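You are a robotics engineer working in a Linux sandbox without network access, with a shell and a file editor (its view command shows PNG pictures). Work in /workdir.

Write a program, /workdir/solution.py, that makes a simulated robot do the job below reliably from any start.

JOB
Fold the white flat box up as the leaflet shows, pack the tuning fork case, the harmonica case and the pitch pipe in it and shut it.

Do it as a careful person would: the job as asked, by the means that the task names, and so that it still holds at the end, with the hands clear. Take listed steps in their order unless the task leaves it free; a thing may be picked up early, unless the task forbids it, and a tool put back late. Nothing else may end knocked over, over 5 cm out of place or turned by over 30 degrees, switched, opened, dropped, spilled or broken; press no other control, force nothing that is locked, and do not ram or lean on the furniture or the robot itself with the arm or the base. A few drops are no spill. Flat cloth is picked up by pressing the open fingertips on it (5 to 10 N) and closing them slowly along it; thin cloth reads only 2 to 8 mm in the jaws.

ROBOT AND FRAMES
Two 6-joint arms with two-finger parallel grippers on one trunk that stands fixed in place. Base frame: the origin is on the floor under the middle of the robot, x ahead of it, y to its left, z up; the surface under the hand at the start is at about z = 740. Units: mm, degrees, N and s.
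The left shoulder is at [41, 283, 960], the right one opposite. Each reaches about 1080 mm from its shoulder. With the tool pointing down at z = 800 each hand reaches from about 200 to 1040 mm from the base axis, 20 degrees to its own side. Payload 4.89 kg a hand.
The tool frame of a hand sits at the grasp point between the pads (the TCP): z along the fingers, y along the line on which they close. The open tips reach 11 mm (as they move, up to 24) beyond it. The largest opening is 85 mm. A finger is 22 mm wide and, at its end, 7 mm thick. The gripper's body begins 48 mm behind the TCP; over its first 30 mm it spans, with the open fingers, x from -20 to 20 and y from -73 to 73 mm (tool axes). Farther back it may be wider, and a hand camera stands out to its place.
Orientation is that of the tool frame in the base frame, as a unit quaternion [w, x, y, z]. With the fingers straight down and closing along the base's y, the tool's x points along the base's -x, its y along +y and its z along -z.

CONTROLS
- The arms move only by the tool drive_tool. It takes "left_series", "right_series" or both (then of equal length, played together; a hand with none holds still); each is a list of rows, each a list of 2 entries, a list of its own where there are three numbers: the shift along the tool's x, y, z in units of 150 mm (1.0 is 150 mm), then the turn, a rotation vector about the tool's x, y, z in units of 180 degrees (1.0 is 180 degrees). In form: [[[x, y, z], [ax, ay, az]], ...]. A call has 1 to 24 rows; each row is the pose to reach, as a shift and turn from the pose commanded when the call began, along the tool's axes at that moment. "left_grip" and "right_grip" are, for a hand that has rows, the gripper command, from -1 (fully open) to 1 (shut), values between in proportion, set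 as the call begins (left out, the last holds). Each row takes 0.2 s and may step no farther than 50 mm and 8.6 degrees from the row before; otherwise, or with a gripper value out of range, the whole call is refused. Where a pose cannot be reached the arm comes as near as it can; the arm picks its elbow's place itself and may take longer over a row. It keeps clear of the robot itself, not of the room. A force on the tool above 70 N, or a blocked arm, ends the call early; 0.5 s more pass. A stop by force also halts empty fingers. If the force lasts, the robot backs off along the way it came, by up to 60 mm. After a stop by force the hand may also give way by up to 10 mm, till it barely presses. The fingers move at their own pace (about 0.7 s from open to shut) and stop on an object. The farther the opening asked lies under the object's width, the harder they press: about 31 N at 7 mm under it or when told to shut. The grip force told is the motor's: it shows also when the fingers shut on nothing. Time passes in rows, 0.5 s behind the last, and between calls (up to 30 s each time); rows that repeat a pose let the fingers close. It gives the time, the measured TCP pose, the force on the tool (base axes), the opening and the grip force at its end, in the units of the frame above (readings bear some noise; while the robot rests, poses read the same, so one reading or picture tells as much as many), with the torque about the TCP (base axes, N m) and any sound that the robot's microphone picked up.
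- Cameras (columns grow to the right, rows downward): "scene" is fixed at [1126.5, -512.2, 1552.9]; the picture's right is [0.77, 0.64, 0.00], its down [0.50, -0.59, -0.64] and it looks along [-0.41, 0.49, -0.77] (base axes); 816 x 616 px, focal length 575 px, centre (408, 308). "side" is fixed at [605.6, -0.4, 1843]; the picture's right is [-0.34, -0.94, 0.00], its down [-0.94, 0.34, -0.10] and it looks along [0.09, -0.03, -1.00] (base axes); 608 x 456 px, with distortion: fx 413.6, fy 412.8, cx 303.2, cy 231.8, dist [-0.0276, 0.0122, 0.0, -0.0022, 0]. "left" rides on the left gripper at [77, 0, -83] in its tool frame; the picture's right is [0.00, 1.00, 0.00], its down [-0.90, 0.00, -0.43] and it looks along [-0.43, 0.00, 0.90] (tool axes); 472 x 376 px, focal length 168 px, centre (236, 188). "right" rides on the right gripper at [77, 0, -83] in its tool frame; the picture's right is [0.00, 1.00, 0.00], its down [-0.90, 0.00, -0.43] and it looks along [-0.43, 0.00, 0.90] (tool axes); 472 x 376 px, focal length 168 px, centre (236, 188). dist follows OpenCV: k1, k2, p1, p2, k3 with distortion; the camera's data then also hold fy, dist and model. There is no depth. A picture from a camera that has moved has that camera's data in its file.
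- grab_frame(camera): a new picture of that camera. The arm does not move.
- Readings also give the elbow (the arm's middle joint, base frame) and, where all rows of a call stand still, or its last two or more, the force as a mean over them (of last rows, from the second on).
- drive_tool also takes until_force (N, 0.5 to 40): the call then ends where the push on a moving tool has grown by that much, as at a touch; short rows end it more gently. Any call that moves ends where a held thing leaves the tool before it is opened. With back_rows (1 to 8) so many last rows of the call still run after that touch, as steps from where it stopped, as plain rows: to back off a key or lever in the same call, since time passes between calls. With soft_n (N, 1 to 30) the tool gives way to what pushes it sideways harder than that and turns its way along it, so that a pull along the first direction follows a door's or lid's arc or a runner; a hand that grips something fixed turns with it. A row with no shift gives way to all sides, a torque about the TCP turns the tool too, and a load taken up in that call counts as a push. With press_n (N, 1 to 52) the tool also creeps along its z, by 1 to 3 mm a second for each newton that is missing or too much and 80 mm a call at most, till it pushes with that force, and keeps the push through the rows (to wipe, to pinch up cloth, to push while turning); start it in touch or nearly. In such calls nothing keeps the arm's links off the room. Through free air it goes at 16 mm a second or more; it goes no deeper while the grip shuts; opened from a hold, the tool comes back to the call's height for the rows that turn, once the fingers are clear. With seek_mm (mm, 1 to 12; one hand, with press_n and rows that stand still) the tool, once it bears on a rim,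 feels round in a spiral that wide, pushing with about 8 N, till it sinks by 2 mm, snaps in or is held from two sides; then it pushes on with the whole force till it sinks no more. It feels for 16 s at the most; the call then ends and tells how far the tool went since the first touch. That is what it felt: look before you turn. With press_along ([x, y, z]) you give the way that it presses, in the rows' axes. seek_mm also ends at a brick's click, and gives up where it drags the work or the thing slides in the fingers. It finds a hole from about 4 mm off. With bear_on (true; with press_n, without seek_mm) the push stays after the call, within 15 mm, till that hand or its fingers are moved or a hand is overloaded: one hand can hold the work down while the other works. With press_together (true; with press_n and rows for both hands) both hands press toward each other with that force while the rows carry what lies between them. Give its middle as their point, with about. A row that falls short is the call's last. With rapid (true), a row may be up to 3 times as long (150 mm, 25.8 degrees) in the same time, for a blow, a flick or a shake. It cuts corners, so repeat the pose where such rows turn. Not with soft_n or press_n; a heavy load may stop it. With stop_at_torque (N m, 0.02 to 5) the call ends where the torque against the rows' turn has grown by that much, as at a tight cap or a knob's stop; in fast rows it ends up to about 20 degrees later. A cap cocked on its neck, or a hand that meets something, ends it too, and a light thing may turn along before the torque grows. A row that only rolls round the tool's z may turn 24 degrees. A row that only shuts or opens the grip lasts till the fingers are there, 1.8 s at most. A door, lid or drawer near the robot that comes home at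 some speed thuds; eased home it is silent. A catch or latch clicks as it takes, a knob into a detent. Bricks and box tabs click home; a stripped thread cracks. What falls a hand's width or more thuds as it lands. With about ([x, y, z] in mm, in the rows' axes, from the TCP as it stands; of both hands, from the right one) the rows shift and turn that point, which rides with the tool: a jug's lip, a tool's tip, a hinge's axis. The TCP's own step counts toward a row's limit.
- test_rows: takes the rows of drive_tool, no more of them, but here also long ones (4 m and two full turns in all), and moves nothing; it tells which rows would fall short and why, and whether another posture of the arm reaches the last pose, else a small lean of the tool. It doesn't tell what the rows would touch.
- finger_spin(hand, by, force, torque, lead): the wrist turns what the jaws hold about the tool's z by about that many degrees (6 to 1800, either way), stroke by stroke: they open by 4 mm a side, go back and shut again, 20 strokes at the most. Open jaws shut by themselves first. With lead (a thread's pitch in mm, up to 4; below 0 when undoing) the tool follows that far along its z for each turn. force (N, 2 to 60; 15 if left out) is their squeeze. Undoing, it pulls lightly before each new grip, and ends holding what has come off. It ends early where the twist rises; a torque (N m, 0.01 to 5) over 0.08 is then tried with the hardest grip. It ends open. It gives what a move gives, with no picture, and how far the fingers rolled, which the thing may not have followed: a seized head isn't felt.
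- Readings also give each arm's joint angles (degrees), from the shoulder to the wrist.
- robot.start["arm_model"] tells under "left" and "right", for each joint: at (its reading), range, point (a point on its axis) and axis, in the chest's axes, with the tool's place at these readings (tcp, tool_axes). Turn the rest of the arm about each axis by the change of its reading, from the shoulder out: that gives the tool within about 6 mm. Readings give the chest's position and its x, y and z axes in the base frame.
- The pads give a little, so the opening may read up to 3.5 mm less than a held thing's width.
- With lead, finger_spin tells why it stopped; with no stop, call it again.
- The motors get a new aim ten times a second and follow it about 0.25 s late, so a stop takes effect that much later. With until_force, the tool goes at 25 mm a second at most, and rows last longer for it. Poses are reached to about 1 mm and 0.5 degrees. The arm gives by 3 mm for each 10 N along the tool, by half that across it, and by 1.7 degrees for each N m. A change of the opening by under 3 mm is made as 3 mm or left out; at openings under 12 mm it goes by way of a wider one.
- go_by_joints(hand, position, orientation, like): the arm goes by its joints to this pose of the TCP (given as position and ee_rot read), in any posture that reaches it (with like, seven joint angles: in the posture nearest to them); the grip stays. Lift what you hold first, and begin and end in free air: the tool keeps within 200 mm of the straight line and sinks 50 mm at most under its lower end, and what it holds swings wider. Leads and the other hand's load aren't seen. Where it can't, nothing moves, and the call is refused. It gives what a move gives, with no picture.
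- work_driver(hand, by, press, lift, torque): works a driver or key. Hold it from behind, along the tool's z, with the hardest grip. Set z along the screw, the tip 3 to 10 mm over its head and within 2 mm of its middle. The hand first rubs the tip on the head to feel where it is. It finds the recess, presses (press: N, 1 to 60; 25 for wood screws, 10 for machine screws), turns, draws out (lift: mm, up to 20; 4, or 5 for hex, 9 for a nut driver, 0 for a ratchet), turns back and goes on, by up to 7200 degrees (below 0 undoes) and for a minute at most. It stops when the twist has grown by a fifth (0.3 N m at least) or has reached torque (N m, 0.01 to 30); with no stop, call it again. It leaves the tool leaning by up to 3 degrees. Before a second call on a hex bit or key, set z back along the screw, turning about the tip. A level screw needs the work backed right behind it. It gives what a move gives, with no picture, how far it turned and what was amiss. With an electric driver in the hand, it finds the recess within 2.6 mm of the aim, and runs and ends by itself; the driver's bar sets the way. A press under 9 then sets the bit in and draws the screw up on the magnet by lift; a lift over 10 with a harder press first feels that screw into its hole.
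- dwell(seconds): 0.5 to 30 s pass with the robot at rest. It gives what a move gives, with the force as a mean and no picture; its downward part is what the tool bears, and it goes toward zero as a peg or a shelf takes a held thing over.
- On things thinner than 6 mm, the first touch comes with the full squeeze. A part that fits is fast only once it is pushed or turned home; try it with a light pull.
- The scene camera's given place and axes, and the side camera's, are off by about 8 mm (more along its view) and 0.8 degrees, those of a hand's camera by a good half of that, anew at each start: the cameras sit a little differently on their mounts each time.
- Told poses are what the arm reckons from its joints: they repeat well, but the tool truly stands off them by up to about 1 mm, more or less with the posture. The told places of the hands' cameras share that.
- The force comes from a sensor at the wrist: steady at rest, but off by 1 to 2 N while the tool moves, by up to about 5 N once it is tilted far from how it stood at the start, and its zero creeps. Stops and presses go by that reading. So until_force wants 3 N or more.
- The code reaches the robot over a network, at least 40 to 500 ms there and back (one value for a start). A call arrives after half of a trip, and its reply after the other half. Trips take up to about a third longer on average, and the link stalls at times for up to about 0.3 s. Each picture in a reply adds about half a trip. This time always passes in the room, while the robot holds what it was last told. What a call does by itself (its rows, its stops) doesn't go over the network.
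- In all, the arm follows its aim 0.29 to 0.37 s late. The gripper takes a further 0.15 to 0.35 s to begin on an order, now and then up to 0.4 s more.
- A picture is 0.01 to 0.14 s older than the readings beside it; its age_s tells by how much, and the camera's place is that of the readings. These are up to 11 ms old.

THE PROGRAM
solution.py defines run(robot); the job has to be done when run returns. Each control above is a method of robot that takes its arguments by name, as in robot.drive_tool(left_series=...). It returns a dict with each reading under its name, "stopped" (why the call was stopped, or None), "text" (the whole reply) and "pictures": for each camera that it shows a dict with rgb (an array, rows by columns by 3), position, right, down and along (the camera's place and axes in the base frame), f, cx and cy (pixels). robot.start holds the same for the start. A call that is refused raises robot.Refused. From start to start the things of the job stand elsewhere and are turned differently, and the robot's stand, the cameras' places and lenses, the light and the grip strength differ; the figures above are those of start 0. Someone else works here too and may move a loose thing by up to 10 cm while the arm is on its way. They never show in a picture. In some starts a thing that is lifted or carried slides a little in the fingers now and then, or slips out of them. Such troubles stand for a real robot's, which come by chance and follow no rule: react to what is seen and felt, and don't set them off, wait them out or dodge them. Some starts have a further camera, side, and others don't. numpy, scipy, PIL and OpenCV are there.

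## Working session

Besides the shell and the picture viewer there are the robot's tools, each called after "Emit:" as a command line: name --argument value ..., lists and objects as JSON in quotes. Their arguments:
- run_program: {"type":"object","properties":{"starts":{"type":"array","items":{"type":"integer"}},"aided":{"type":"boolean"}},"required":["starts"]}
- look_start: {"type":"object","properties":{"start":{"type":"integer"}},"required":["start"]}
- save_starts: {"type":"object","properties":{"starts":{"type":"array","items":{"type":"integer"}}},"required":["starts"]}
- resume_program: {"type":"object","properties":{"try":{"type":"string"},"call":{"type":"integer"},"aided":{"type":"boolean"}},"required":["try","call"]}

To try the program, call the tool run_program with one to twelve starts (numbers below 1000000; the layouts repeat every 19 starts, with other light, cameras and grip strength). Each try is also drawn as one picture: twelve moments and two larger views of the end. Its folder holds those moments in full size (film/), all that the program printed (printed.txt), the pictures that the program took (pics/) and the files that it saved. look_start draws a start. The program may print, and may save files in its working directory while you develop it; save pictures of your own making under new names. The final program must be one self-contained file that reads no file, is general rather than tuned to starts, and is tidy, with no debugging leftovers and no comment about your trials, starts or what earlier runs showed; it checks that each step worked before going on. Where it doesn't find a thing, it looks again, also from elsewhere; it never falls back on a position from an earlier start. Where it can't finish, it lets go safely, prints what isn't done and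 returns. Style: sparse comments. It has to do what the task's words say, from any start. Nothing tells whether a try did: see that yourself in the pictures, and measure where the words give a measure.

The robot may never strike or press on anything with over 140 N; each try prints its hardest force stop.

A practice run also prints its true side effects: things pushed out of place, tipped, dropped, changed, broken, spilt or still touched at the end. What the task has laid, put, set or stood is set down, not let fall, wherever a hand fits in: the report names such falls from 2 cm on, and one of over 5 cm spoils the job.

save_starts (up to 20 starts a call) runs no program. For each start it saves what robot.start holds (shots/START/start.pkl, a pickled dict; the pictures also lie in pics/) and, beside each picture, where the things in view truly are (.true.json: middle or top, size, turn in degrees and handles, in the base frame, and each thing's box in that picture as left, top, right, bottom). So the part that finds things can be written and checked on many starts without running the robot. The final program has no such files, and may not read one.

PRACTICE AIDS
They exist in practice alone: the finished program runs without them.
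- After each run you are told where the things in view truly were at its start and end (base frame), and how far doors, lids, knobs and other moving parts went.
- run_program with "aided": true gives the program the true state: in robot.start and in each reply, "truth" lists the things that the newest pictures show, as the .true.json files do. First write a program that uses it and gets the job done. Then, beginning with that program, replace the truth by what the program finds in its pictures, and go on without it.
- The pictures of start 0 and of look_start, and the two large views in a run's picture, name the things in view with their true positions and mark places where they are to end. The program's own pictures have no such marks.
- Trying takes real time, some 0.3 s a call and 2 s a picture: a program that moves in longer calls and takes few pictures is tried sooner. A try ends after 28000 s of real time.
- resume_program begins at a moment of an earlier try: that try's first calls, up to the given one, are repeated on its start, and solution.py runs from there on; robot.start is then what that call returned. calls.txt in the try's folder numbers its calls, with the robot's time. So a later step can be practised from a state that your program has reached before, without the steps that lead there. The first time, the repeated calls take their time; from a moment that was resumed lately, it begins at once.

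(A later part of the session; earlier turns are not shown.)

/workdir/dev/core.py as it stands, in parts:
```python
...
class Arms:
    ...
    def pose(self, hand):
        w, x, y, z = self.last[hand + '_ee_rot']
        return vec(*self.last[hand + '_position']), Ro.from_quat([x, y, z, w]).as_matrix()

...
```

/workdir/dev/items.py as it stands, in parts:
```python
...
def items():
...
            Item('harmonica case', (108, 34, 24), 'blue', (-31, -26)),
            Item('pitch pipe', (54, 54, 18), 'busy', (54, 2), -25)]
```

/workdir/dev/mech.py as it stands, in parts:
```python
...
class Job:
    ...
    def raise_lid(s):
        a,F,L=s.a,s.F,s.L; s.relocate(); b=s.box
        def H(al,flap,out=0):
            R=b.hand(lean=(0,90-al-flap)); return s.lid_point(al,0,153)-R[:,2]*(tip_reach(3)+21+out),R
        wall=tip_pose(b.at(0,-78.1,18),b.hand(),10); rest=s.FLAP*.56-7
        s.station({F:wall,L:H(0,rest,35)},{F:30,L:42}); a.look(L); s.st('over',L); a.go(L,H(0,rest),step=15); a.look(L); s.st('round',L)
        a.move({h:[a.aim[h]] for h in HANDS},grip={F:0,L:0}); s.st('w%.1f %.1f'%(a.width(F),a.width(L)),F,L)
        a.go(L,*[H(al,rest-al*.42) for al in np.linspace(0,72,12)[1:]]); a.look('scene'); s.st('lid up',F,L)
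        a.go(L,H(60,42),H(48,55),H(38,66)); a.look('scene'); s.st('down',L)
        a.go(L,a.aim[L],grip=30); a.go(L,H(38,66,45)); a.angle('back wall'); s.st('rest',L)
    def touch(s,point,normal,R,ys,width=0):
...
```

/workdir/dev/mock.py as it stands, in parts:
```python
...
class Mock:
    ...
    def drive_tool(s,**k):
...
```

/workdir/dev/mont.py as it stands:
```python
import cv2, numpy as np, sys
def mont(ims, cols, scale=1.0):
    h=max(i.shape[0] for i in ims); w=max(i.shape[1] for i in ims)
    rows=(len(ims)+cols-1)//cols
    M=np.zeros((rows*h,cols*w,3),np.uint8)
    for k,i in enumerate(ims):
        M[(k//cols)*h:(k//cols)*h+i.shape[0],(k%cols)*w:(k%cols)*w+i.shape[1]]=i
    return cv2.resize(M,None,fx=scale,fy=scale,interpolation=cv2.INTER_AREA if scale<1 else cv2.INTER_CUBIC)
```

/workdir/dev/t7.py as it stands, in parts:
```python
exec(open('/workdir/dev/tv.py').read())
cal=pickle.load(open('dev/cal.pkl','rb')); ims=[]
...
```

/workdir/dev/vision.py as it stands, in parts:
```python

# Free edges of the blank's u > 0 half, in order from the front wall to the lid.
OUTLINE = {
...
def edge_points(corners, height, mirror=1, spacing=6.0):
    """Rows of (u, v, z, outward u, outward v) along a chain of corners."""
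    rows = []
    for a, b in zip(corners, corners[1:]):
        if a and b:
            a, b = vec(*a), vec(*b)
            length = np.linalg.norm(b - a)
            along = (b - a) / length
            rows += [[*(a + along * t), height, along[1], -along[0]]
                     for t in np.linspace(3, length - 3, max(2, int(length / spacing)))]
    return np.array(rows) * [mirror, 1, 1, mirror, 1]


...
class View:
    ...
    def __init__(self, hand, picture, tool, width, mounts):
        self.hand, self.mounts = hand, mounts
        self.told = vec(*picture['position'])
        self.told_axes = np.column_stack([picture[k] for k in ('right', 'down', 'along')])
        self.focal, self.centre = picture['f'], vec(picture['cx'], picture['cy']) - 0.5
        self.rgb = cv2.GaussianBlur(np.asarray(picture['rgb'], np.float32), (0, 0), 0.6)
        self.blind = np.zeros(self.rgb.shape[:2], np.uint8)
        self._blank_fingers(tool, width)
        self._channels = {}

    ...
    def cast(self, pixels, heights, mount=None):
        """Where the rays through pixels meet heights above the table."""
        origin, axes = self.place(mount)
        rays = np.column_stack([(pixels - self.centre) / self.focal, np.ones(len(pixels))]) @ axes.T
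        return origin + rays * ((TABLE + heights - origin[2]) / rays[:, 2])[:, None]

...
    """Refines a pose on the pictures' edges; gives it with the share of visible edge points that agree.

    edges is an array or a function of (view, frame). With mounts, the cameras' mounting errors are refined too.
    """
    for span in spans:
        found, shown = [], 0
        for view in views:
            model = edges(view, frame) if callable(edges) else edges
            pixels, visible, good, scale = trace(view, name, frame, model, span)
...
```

```bash
cd /workdir; cat > dev/p1.py <<'E'
"""Folds the flat box, packs the three things in it and shuts it, looking with the hand cameras."""
from itertools import product

import cv2
import numpy as np
from scipy.optimize import least_squares
from scipy.spatial.transform import Rotation

TABLE = 740.0
CARD = 2.8
HALF = CARD / 2
OPEN = 85
UP = np.array([0., 0., 1.])
HANDS = ('left', 'right')
OUTWARD = {'left': 1, 'right': -1}
GIVE = np.array([0.15, 0.15, 0.3])


class Failed(Exception):
    pass


def vec(*values):
    return np.array(values, float)


def unit(a):
    return a / np.linalg.norm(a)


def sin(degrees):
    return np.sin(np.radians(degrees))


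def cos(degrees):
    return np.cos(np.radians(degrees))


def half_turn(degrees):
    return (degrees + 90) % 180 - 90


# ---------------------------------------------------------------- poses and motion

class Frame:
    """Axes on the table. For the box, u points away from the robot and v from the front wall to the lid."""

    def __init__(self, xy, heading, side=1):
        self.o = vec(xy[0], xy[1], TABLE)
        self.heading, self.side = heading, side
        self.axes = np.array([[cos(heading), -sin(heading) * side, 0],
                              [sin(heading), cos(heading) * side, 0], [0, 0, 1]])

    def at(self, u, v, z=0.0):
        return self.o + self.axes @ vec(u, v, z)

    def dir(self, u, v, z=0.0):
        return self.axes @ vec(u, v, z)

    def place(self, rows):
        return self.o + rows[:, :3] @ self.axes.T

    def local(self, points):
        return (points - self.o) @ self.axes

    def shifted(self, u, v):
        return Frame(self.at(u, v), self.heading, self.side)

    def hand(self, camera=(-1, 0), lean=(0, 0)):
        """Tool axes with the camera towards (u, v) and the wrist leaning by (u, v) degrees."""
        z = -unit(self.dir(*np.tan(np.radians(lean)), 1))
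        y = unit(np.cross(z, self.dir(*camera)))
        return np.column_stack([np.cross(y, z), y, z])


BASE = Frame((0, 0), 0)


def tip_reach(width):
    """How far the fingertips reach beyond the TCP at an opening."""
    return np.sqrt(57.1 ** 2 - (width / 2 - 4.9) ** 2) * 0.95 - 29.85


def tip_pose(point, axes, width=0.0, towards=None):
    """Pose with the fingertips' lowest point, or their leading edge, at a point."""
    corners = np.array([[x, y, 0] for x in (-11, 11) for y in (-width / 2 - 7, width / 2 + 7)]) @ axes.T
    position = point - axes[:, 2] * tip_reach(width) - UP * corners[:, 2].min()
    if towards is not None:
        position = position - towards * (corners @ towards).max()
    return position, axes


def corner_pose(point, axes, normal, width=0.0, sides=(-7, 7)):
    """Pose with one edge of a fingertip on a face through the point."""
    corners = np.array([[x, y, tip_reach(width)] for x in (-11, 11) for y in sides]) @ axes.T
    depth = corners @ normal
    return point - corners[depth < depth.min() + 0.01].mean(axis=0), axes


class Arms:
    """Absolute poses on top of drive_tool's relative rows."""

    def __init__(self, robot):
        self.robot, self.last = robot, robot.start
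        self.aim = {hand: self.pose(hand) for hand in HANDS}
        self.unsure = set(HANDS)

    def pose(self, hand):
        w, x, y, z = self.last[hand + '_ee_rot']
        return vec(*self.last[hand + '_position']), Rotation.from_quat([x, y, z, w]).as_matrix()

    def force(self, hand):
        return vec(*self.last[hand + '_ft_force'])

    def width(self, hand):
        return self.last[hand + '_width']

    def told(self, words):
        return words in self.last['text']

    def shifted(self, hand, by):
        return self.aim[hand][0] + by, self.aim[hand][1]

    def go(self, hand, *poses, grip=None, **options):
        return self.move({hand: poses}, grip=None if grip is None else {hand: grip}, **options)

    def grip(self, hand, width):
        self.go(hand, self.aim[hand], grip=width)
        return self.width(hand)

    def press(self, hand, force, along=-UP, rows=6, **options):
        self.go(hand, *[self.aim[hand]] * rows, press_n=force, along=along, **options)

    def move(self, ways, step=45.0, carrying=False, **options):
        """Drives hands through lists of poses; False if a touch or a lost load ended the move."""
        rows = self._rows(ways, step)
        for first in range(0, max(map(len, rows.values())), 24):
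            sent = {hand: way[first:first + 24] for hand, way in rows.items()}
            self._drive(sent, **options)
            if self.told('passed its limit'):
                raise Failed('a hand ran into something')
            if self.told('out of reach') and any(np.linalg.norm(self.pose(hand)[0] - way[-1][0]) > 12
                                                 for hand, way in sent.items()):
                raise Failed('a pose is out of reach')
            if self.told('left the tool') and not carrying:
                done = first + max(np.argmin([np.linalg.norm(p - self.aim[hand][0]) for p, _ in way])
                                   for hand, way in sent.items())
                return self.move({hand: way[done:] for hand, way in rows.items()}, step, **options)
            if self.last['stopped']:
                return False
        return True

    def _rows(self, ways, step):
        rows, before = {hand: [] for hand in ways}, dict(self.aim)
        for i in range(max(map(len, ways.values()))):
            goal = {hand: way[min(i, len(way) - 1)] for hand, way in ways.items()}
            shift = {hand: goal[hand][0] - before[hand][0] for hand in ways}
            spin = {hand: Rotation.from_matrix(before[hand][1].T @ goal[hand][1]).as_rotvec() for hand in ways}
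            count = max(max(np.linalg.norm(shift[hand]) / step, np.degrees(np.linalg.norm(spin[hand])) / 8.4)
                        for hand in ways)
            for t in np.linspace(0, 1, max(1, int(np.ceil(count - 1e-6))) + 1)[1:]:
                for hand in ways:
                    position, axes = before[hand]
                    rows[hand].append((position + shift[hand] * t,
                                       axes @ Rotation.from_rotvec(spin[hand] * t).as_matrix()))
            before.update(goal)
        return rows

    def _drive(self, rows, grip=None, along=None, **options):
        for hand, way in rows.items():
            origin, axes = self.aim[hand]
            options[hand + '_series'] = [[(axes.T @ (p - origin) / 150).tolist(),
                                          (Rotation.from_matrix(axes.T @ r).as_rotvec() / np.pi).tolist()]
                                         for p, r in way]
            if grip and hand in grip:
                options[hand + '_grip'] = float(np.clip(1 - 2 * grip[hand] / OPEN, -1, 1))
            if along is not None:
                options['press_along'] = (axes.T @ along).tolist()
        self.last = self.robot.drive_tool(**options)
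        for hand, way in rows.items():
            self.aim[hand] = way[-1]
            self._follow(hand, options)

    def _follow(self, hand, options):
        """Stops and presses shift the commanded pose, so it is taken from the readings where they show it."""
        position, axes = self.pose(hand)
        load = axes.T @ self.force(hand)
        halted = self.last['stopped'] or self.told('out of reach')
        if halted or 'press_n' in options:
            self.unsure.add(hand)
        if halted and 'until_force' not in options:
            self.aim[hand] = position, axes
        elif np.linalg.norm(load) < 2:
            self.aim[hand] = position, axes
            self.unsure.discard(hand)
        elif hand in self.unsure:
            self.aim[hand] = position - axes @ (load * GIVE), self.aim[hand][1]
E
cat > dev/p2.py <<'E'


# ---------------------------------------------------------------- shapes

# Edges of the box's u > 0 half as chains of (u, v) corners, with their height; None breaks a chain.
OUTLINE = {
    'front': (CARD, [(0, -183.6), (33, -183.6), None, (39, -186.5), (68, -186.5), None, (74, -183.6),
                     (91, -183.6), (93.8, -146)]),
    'side': (CARD, [(103, -139), (133, -139), (143, -119), (143, -82), None, (144.7, -75), (144.7, 75), None,
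                    (143, 82), (143, 113), (135, 129)]),
    'wing': (CARD, [(111, 145.5), (118, 153), (132, 178), (132, 260), (97, 274.4)]),
    'flap': (CARD, [(86, 287), (76, 322), (0, 322)]),
    'front wall': (CARD, [(97, -129.7), (97, -84)]),
    'back wall': (CARD, [(96, 90), (96, 129.6)]),
    'rim': (49.6, [(0, -82.9), (88, -82.9), None, (95.1, -72), (95.1, 72)]),
    'ear': (46.0, [(99, -118), (99, -90)]),
    'shut': (50.0, [(0, -82.9), (88, -82.9), None, (96, -72), (96, 72), None, (88, 83), (0, 83)]),
}
# Half-planes (|u|, v, limit) round the flat blank.
BLANK = np.array([(1, 0, 145), (0, -1, 187), (0, 1, 322), (0.77, -0.64, 191), (0.8, 0.6, 262)])
# The standing leaflet, from the middle of its foot.
LEAFLET_EDGES = np.array([(0, v, 0, -1, 0) for v in range(-207, 208, 18)]
                         + [(z * 0.56, sign * 215, z, 0, sign) for sign in (-1, 1) for z in range(12, 121, 12)])
LEAFLET_BODY = np.array([(u, v, z) for z in range(0, 280, 15) for v in range(-215, 216, 10)
                         for u in np.linspace(z * 0.56, 260 - z * 0.35, 8)])
OPEN_BOX = np.array([point for t, z in product(np.linspace(-1, 1, 33), (10, 25, 40, 50)) for point in
                     [(96 * t, -77, z), (96, 80 * t, z), (-96, 80 * t, z), (68 + 28 * t, 78, z), (28 * t - 68, 78, z),
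                      (92, 210 + 62 * t, z * 0.8), (-92, 210 + 62 * t, z * 0.8), (80 * t, 283 + z * 0.43, z * 0.66)]])


def both(*names):
    return set(product(names, (-1, 1)))


def edge_points(height, corners, mirror=1, spacing=6.0):
    """Rows of (u, v, z, outward u, outward v) along a chain of corners."""
    rows = []
    for a, b in zip(corners, corners[1:]):
        if a and b:
            a, b = vec(*a), vec(*b)
            length = np.linalg.norm(b - a)
            along = (b - a) / length
            rows += [[*(a + along * t), height, along[1], -along[0]]
                     for t in np.linspace(3, length - 3, max(2, int(length / spacing)))]
    return np.array(rows) * [mirror, 1, 1, mirror, 1]


def box_edges(parts):
    return np.vstack([edge_points(*OUTLINE[name], sign) for name, sign in sorted(parts)])


def faces(view, frame, edges):
    """Which edge points belong to upright faces that are turned to the camera."""
    return ((frame.local(view.place()[0])[:2] - edges[:, :2]) * edges[:, 3:]).sum(axis=1) > 0


def off_blank(points, box):
    """About how far each point lies outside the flat blank."""
    u, v, _ = box.local(points).T
    return (np.column_stack([np.abs(u), v]) @ BLANK[:, :2].T - BLANK[:, 2]).max(axis=1)


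def hand_clearance(pose, opening, obstacles):
    tip = tip_reach(opening)
    balls = [(-15, 0, -100, 42), (80, 0, -97, 22), (0, 0, -170, 45), (0, 0, -240, 55)]
    for sign in (-1, 1):
        balls += [(x, sign * (opening / 2 + 3.5), tip - z, 5) for x in (-7, 0, 7) for z in (5, 15)]
        balls += [(0, sign * (opening / 2 + 7), tip - 35, 13), (0, sign * (opening / 4 + 33), -48, 21)]
    balls = np.array(balls)
    centres = pose[0] + balls[:, :3] @ pose[1].T
    return (np.linalg.norm(obstacles[:, None] - centres, axis=2) - balls[:, 3]).min()


# ---------------------------------------------------------------- vision

def disc(size):
    return cv2.getStructuringElement(cv2.MORPH_ELLIPSE, (size, size))


class View:
    """A hand camera's picture. A mount is the camera's shift (mm), its turn (degrees) and an edge bias (pixels)."""

    def __init__(self, hand, picture, tool, width, mounts):
        self.hand, self.tool, self.width, self.mounts = hand, tool, width, mounts
        self.told = vec(*picture['position'])
        self.told_axes = np.column_stack([picture[key] for key in ('right', 'down', 'along')])
        self.focal, self.centre = picture['f'], vec(picture['cx'], picture['cy']) - 0.5
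        self.rgb = cv2.GaussianBlur(np.asarray(picture['rgb'], np.float32), (0, 0), 0.6)
        self.channels = {}

    def place(self, mount=None):
        mount = self.mounts[self.hand] if mount is None else mount
        turn = Rotation.from_rotvec(np.radians(mount[3:6])).as_matrix()
        return self.told + self.told_axes @ mount[:3], self.told_axes @ turn

    def project(self, points):
        origin, axes = self.place()
        p = (points - origin) @ axes
        return p[..., :2] / np.maximum(p[..., 2:], 1) * self.focal + self.centre

    def cast(self, pixels, heights, mount=None):
        """Where the rays through pixels meet heights above the table."""
        origin, axes = self.place(mount)
        rays = np.column_stack([(pixels - self.centre) / self.focal, np.ones(len(pixels))]) @ axes.T
        return origin + rays * ((TABLE + heights - origin[2]) / rays[:, 2])[:, None]

    def read(self, name, points):
        """A channel's values at a grid of points; NaN outside the picture and on the hand's own fingers."""
        if name not in self.channels:
            hidden = self._fingers()
            colours = np.moveaxis(self.rgb / np.median(self.rgb[~hidden], axis=0), 2, 0) + 0.08
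            self.channels[name] = np.where(hidden, np.nan, self._filter(name, *colours)).astype(np.float32)
        pixels = np.clip(self.project(points), -9, 9999).astype(np.float32)
        return cv2.remap(self.channels[name], pixels, None, cv2.INTER_LINEAR, borderValue=float('nan'))

    def _filter(self, name, r, g, b):
        light = np.log((r + g + b) / 3)
        if name == 'light':
            return light
        if name == 'grey':
            return light + 3 * np.log(b / g)
        if name == 'busy':
            detail = cv2.GaussianBlur(np.abs(light - cv2.GaussianBlur(light, (0, 0), 1.5)), (0, 0), 1) * 4
            coloured = np.maximum(self._filter('red', r, g, b), self._filter('blue', r, g, b)) > 0.35
            coloured = cv2.morphologyEx(np.uint8(coloured), cv2.MORPH_OPEN, disc(3))
            return np.where(cv2.dilate(coloured, disc(9)), 0, detail)
        tint = np.log(b / r) if name == 'blue' else np.log(r / g) - 1.5 * np.maximum(np.log(g / b), 0)
        return cv2.morphologyEx(np.clip(tint, 0, 0.4), cv2.MORPH_CLOSE, disc(7))

    def _fingers(self):
        mask, tip, half = np.zeros(self.rgb.shape[:2], np.uint8), tip_reach(self.width), self.width / 2
        slices = [(tip + 1, 13, half - 1, half + 9), (tip - 20, 13, half - 1, half + 13),
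                  (tip - 38, 17, half - 4, half + 24), (-48, 21, 0, 68), (-75, 42, 0, 76)]
        for sign in (-1, 1):
            rings = [[(x, sign * y, z) for x in (-depth, depth) for y in (inner, outer)]
                     for z, depth, inner, outer in slices]
            for a, b in zip(rings, rings[1:]):
                pixels = self.project(self.tool[0] + np.array(a + b) @ self.tool[1].T)
                cv2.fillConvexPoly(mask, cv2.convexHull(np.int32(pixels)), 1)
        return cv2.dilate(mask, np.ones((7, 7), np.uint8)) > 0


def search(views, name, edges, low, high, yaws, cell=5.0, gap=10.0, avoid=()):
    """The score (up to 1) and the pose on a grid at which the channel best steps down across the edges."""
    pad = int(np.linalg.norm(edges[:, :2], axis=1).max() / cell) + 2
    nx, ny = (np.subtract(high, low) / cell).astype(int) + 1
    x, y = np.meshgrid(low[0] + cell * np.arange(-pad, nx + pad), low[1] + cell * np.arange(-pad, ny + pad),
                       indexing='ij')
    barred = sum((np.hypot(x - p[0], y - p[1])[pad:-pad, pad:-pad] < 30 for p in avoid), 0)
    steps = {}

    def step(height, bearing):
        if (height, bearing) not in steps:
            grid = np.dstack([x, y, np.full_like(x, TABLE + height)])
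            out = vec(cos(bearing), sin(bearing), 0) * gap
            drop = np.array([view.read(name, grid - out) - view.read(name, grid + out) for view in views])
            steps[height, bearing] = (np.nansum(np.clip(drop / 0.3, -1, 1), axis=0)
                                      / np.maximum(np.isfinite(drop).sum(axis=0), 1))
        return steps[height, bearing]

    best = -np.inf, None
    for yaw in yaws:
        cells = np.rint(edges[:, :2] @ Frame((0, 0), yaw).axes[:2, :2].T / cell).astype(int) + pad
        bearings = np.rint((np.degrees(np.arctan2(edges[:, 4], edges[:, 3])) + yaw) / 22.5) % 16 * 22.5
        score = np.mean([step(z, bearing)[i:i + nx, j:j + ny]
                         for (i, j), z, bearing in zip(cells, edges[:, 2], bearings)], axis=0) - barred
        i, j = np.unravel_index(score.argmax(), score.shape)
        if score[i, j] > best[0]:
            best = score[i, j], Frame(vec(*low) + cell * vec(i, j), yaw)
    return best


def trace(view, name, frame, edges, span):
    """For each edge point: the pixel of the channel's steepest drop across it, that drop, and pixels per mm."""
    points, outward = frame.place(edges), edges[:, 3:5] @ frame.axes[:, :2].T
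    scale = np.linalg.norm(view.project(points + outward) - view.project(points), axis=1)
    pitch = np.clip(0.25 / np.maximum(scale, 1e-3), 0.1, 1.2)
    reach = np.ceil(span / pitch)[:, None] + 2
    offsets = np.arange(-reach.max() - 6, reach.max() + 7)
    profile = view.read(name, points[:, None] + outward[:, None] * (pitch[:, None] * offsets)[..., None])
    drop, offsets = profile[:, :-8] - profile[:, 8:], offsets[4:-4]
    inside = np.abs(offsets) <= reach
    visible = (np.isfinite(drop) | ~inside).all(axis=1) & (scale > 0.25)
    drop = np.nan_to_num(drop)
    peak = np.where(inside, drop * (1 - 0.3 * np.abs(offsets) / reach), -1).argmax(axis=1)
    top = drop[np.arange(len(drop)), peak]
    weight = np.maximum(drop - top[:, None] / 2, 0) * (np.abs(offsets - offsets[peak][:, None]) <= 8)
    shift = weight @ offsets / (weight.sum(axis=1) + 1e-9) * pitch
    return view.project(points + outward * shift[:, None]), np.where(visible, top, np.nan), scale


def fit(views, name, edges, frame, spans=(8, 4, 2), mounts=None, slack=1.0):
    """Refines a pose on the pictures' edges; gives the share of visible edge points that agree, and the pose.

    edges is an array or a function of (view, frame). With mounts, those are refined too.
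    """
    leeway = np.array([50, 50, 20] + ([6, 6, 6, 0.5, 0.5, 0.5, 0.3] * 2 if mounts else []))
    for span in spans:
        found, visible = [], 0
        for view in views:
            model = edges(view, frame) if callable(edges) else edges
            pixels, drop, scale = trace(view, name, frame, model, span)
            good = drop > 0.07
            found.append((view, pixels[good], model[good], scale[good]))
            visible += np.isfinite(drop).sum()
        if sum(len(pixels) for _, pixels, _, _ in found) < 12:
            return 0.0, frame

        def moved(x):
            return Frame(frame.o[:2] + x[:2], frame.heading + x[2], frame.side)

        def misses(x):
            pose, errors = moved(x), []
            for view, pixels, model, scale in found:
                mount = x[3:].reshape(2, 7)[HANDS.index(view.hand)] if mounts else view.mounts[view.hand]
                seen = pose.local(view.cast(pixels, model[:, 2], mount))
                errors.append(((seen[:, :2] - model[:, :2]) * model[:, 3:5]).sum(axis=1) * scale - mount[6])
            return np.concatenate(errors)

        start = np.concatenate([np.zeros(3)] + [mounts[hand] for hand in HANDS if mounts])
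        best = least_squares(lambda x: np.r_[misses(x), x / leeway * 0.3], start, loss='cauchy',
                             f_scale=max(0.4 * slack ** 2, span / 8), x_scale=leeway).x
        agreeing = (np.abs(misses(best)) < slack).sum()
        frame = moved(best)
        if mounts:
            mounts.update(zip(HANDS, best[3:].reshape(2, 7)))
    return agreeing / visible, frame


def table_edge(views, box):
    """The x of the table's near edge, where the floor gives way to the lighter, greyer top; None if unseen."""
    x, y = np.meshgrid(np.arange(300., 780), np.arange(-480., 481, 8), indexing='ij')
    grid = np.dstack([x, y, np.full_like(x, TABLE)])
    bare = off_blank(grid.reshape(-1, 3), box).reshape(x.shape) > 15
    shades = np.hstack([np.where(bare, view.read('grey', grid), np.nan) for view in views])
    steps, x = shades[12:] - shades[:-12], x[6:-6, 0]
    score = np.nansum(np.clip(steps, -0.25, 0.25), axis=1) / np.maximum(np.isfinite(steps).sum(axis=1), 40)
    weight = np.maximum(score - score.max() / 2, 0) * (np.abs(x - x[score.argmax()]) < 15)
    return weight @ x / weight.sum() if score.max() > 0.15 else None


class Item:
    """A thing to pack: its size, the channel it stands out in, and its spot and turn in the box."""

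    def __init__(self, name, size, channel, spot, turn=0, bevel=0.0):
        self.name, self.channel, self.spot, self.turn, self.bevel = name, channel, spot, turn, bevel
        self.length, self.width, self.height = size
        self.round = self.length == self.width
        self.frame, self.base, self.packed = None, 0.0, False

    def outline(self, height):
        u, v = self.length / 2, self.width / 2
        if self.round:
            return np.array([(u * cos(a), u * sin(a), height, cos(a), sin(a)) for a in range(0, 360, 12)])
        return edge_points(height, [(-u, -v), (u, -v), (u, v), (-u, v), (-u, -v)], spacing=4)

    def points(self):
        return self.frame.place(self.outline(self.base + self.height))

    def silhouette(self, view, frame, base):
        edges = self.outline(base + self.height - self.bevel)
        edges[:, :2] -= edges[:, 3:] * self.bevel
        edges[faces(view, frame, edges), 2] = base + self.bevel
        return edges

    def spot_in(self, views, low, high, avoid=()):
        yaws = [0] if self.round else range(-90, 90, 6)
        return search(views, self.channel, self.outline(self.height)[::2], low, high, yaws, gap=12, avoid=avoid)

    def measure(self, view, floor):
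        """Finds the item's place and how high it lies in a close view; False if it isn't there."""
        low, high = self.frame.o[:2] - 130, self.frame.o[:2] + 130
        rough = self.spot_in([view], low, high)[1]

        def match(base):
            if self.round:
                rim = self.outline(base + self.height)
                ring = np.vstack([rim, rim * [0.88, 0.88, 1, -1, -1]])
                return search([view], 'light', ring, low, high, [0], cell=1.3, gap=1.5)
            return search([view], self.channel, self.silhouette(view, rough, base), rough.o[:2] - 24,
                          rough.o[:2] + 24, rough.heading + np.arange(-9, 10, 3), cell=2.0, gap=3.0)

        matches = {base: match(base) for base in floor + vec(0, 14, 28, 42)}
        base = max(matches, key=lambda b: matches[b][0] - 0.004 * b)
        score, frame = matches[base]
        if score < 0.4:
            return False
        if self.round:
            dial = self.outline(base + self.height) * [0.88, 0.88, 1, -1, -1]
            frame = fit([view], 'light', dial, frame, (2, 1.5))[1]
        else:
            frame = fit([view], self.channel, lambda *where: self.silhouette(*where, base), frame, (5, 4),
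                        slack=2.5)[1]
        self.frame, self.base = frame, base
        return True
E
cat > dev/tv.py <<'E'
import sys,json,glob,pickle,time; sys.path.insert(0,'/workdir/dev')
exec(open('/workdir/dev/p1.py').read()); exec(open('/workdir/dev/p2.py').read()); Ro=Rotation
np.set_printoptions(precision=1, suppress=True, linewidth=160)
from mont import mont
def truth(s):
    T={}
    for f in glob.glob(f'/workdir/shots/{s%19}/pics/*.true.json'):
        for t in json.load(open(f))['things']: T[t['name']]=t
    return T
def start_views(s):
    d=pickle.load(open(f'/workdir/shots/{s}/start.pkl','rb')); M={h:np.zeros(7) for h in HANDS}; V=[]
    for h in HANDS:
        w,x,y,z=d[h+'_ee_rot']; V.append(View(h,d['pictures'][h],(vec(*d[h+'_position']),Ro.from_quat([x,y,z,w]).as_matrix()),d[h+'_width'],M))
    return V,M
def draw(v,frame=None,edges=None,sc=1):
    im=v.rgb[...,::-1].copy(); im=cv2.resize(np.clip(im,0,255).astype(np.uint8),None,fx=sc,fy=sc,interpolation=cv2.INTER_CUBIC)
    if frame is not None:
        e=edges(v,frame) if callable(edges) else edges
        for q in v.project(frame.place(e)): cv2.circle(im,tuple(int(round(k)) for k in np.clip((q+.5)*sc-.5,-99,9999)),0 if sc==1 else 1,(0,0,255),-1)
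    return im
DATA=[0,7,20,22,24,25,27,29,33,35,36,37]
def data(s,M=None):
    D=pickle.load(open(f'/workdir/runs/032_start{s}/views.pkl','rb')); M=M or {h:np.zeros(7) for h in HANDS}
    V={k:View(*v,M) for k,v in D.items() if isinstance(k,tuple)}
    return D,V,M
def items():
    return [Item('tuning fork case', (132, 30, 20), 'red', (-14, 52), bevel=1.0),Item('harmonica case', (108, 34, 24), 'blue', (-31, -26)),Item('pitch pipe', (54, 54, 18), 'busy', (54, 2), -25)]
E
cat > dev/t4.py <<'E'
exec(open('/workdir/dev/tv.py').read())
cal=pickle.load(open('dev/cal.pkl','rb')); _s=search; log=[]
def search(*a,**k):
    r=_s(*a,**k); log.append(r[0]); return r
for s in DATA:
    D,V,M=data(s,cal[s][0]); out=[]
    for it in items():
        t=D[it.name]; c=vec(*t['centre'][:2]); t0=time.time(); it.frame=Frame(c+(20,-30),0); dh=lambda f:0 if it.round else half_turn(f.heading-t['yaw'])
        v=[V[k] for k in V if k[0]==it.name][0]; log.clear(); ok=it.measure(v,0); T=Frame(c,0 if it.round else half_turn(t['yaw']))
        out.append('%s b%.0f %s %.1f'%(' '.join('%2.0f'%(100*x) for x in log[1:]),it.base,T.local(it.frame.o)[:2],dh(it.frame)))
    tt=time.time()-t0; neg=[]
    for k in (('harmonica case','right'),('B3','left'),('B3','right')):
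        v=V[k]; it.frame=Frame(v.tool[0],0); log.clear(); it.measure(v,0); neg.append('%.2f'%max(log[1:]))
    print(s,' | '.join(out),neg,'%.1f'%tt,'%.0f'%table_edge([V[k,h] for k in ('A','B1','B2','B3') for h in HANDS],Frame(*cal[s][1:])))
E
python3 dev/t4.py
```

```text
0 97 84 71 49 b0 [-0.2  1.1] -0.4 | 84 71 46 35 b0 [-0.3  0.6] 0.1 | 94 22 21 18 b0 [-1.4  0.8] 0.0 ['0.25', '0.19', '0.82'] 0.3 600
7 92 81 65 41 b0 [0.2 0.2] 0.4 | 84 74 43 36 b0 [-1.5 -0.4] -0.1 | 81 21 28 19 b0 [ 0.4 -1.4] 0.0 ['0.24', '0.21', '0.61'] 0.3 552
20 98 83 67 40 b0 [0.6 0.5] 0.1 | 90 76 55 38 b0 [ 2.5 -0.5] -0.1 | 58 32 24 19 b0 [1.2 0.4] 0.0 ['0.23', '0.16', '0.23'] 0.3 602
22 96 84 70 43 b0 [-0.1 -0.4] -0.0 | 77 64 53 36 b0 [-0.6 -1.3] -0.7 | 100 22 23 21 b0 [-0.5 -1.1] 0.0 ['0.31', '0.13', '0.18'] 0.3 551
24 99 83 69 40 b0 [-0.8  0.8] -0.4 | 82 70 47 35 b0 [ 2.5 -0.9] 0.4 | 99 24 22 18 b0 [ 0.8 -0.6] 0.0 ['0.24', '0.17', '0.18'] 0.3 503
25 99 84 68 39 b0 [-0.2  0.8] -0.1 | 87 72 48 36 b0 [0.1 0.5] 0.3 | 84 27 26 19 b0 [-0.1 -0.1] 0.0 ['0.23', '0.17', '0.20'] 0.3 451
27 83 75 64 45 b0 [-0.6 -1. ] 0.3 | 86 72 46 34 b0 [-1.1 -0.9] -0.3 | 100 29 20 18 b0 [-0.4 -0.3] 0.0 ['0.23', '0.14', '0.19'] 0.3 551
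29 97 83 69 44 b0 [-1.2  0.1] 0.2 | 82 72 46 35 b0 [1.3 0.1] -0.3 | 94 27 23 17 b0 [0.6 1.1] 0.0 ['0.26', '0.18', '0.15'] 0.3 452
33 98 85 72 43 b0 [ 0.8 -0.6] 0.4 | 85 71 44 35 b0 [ 0.5 -0.5] 0.3 | 89 26 26 21 b0 [-1.2 -0.2] 0.0 ['0.29', '0.15', '0.19'] 0.3 501
35 97 81 67 42 b0 [-0.9 -0.3] 0.4 | 72 55 46 42 b0 [0.3 0.6] 0.4 | 95 24 23 19 b0 [-1.1 -0.4] 0.0 ['0.21', '0.15', '0.21'] 0.3 551
36 86 78 65 42 b0 [-0.9 -0.2] 0.3 | 91 73 45 36 b0 [-0.2  0.2] -0.0 | 97 29 25 19 b0 [-0.4  0.7] 0.0 ['0.98', '0.16', '0.22'] 0.3 601
37 94 81 65 42 b0 [-1.   0.6] -0.5 | 83 72 43 35 b0 [-0.4  1.2] 0.5 | 98 28 23 20 b0 [0.8 0.8] 0.0 ['0.24', '0.19', '0.18'] 0.3 452
```

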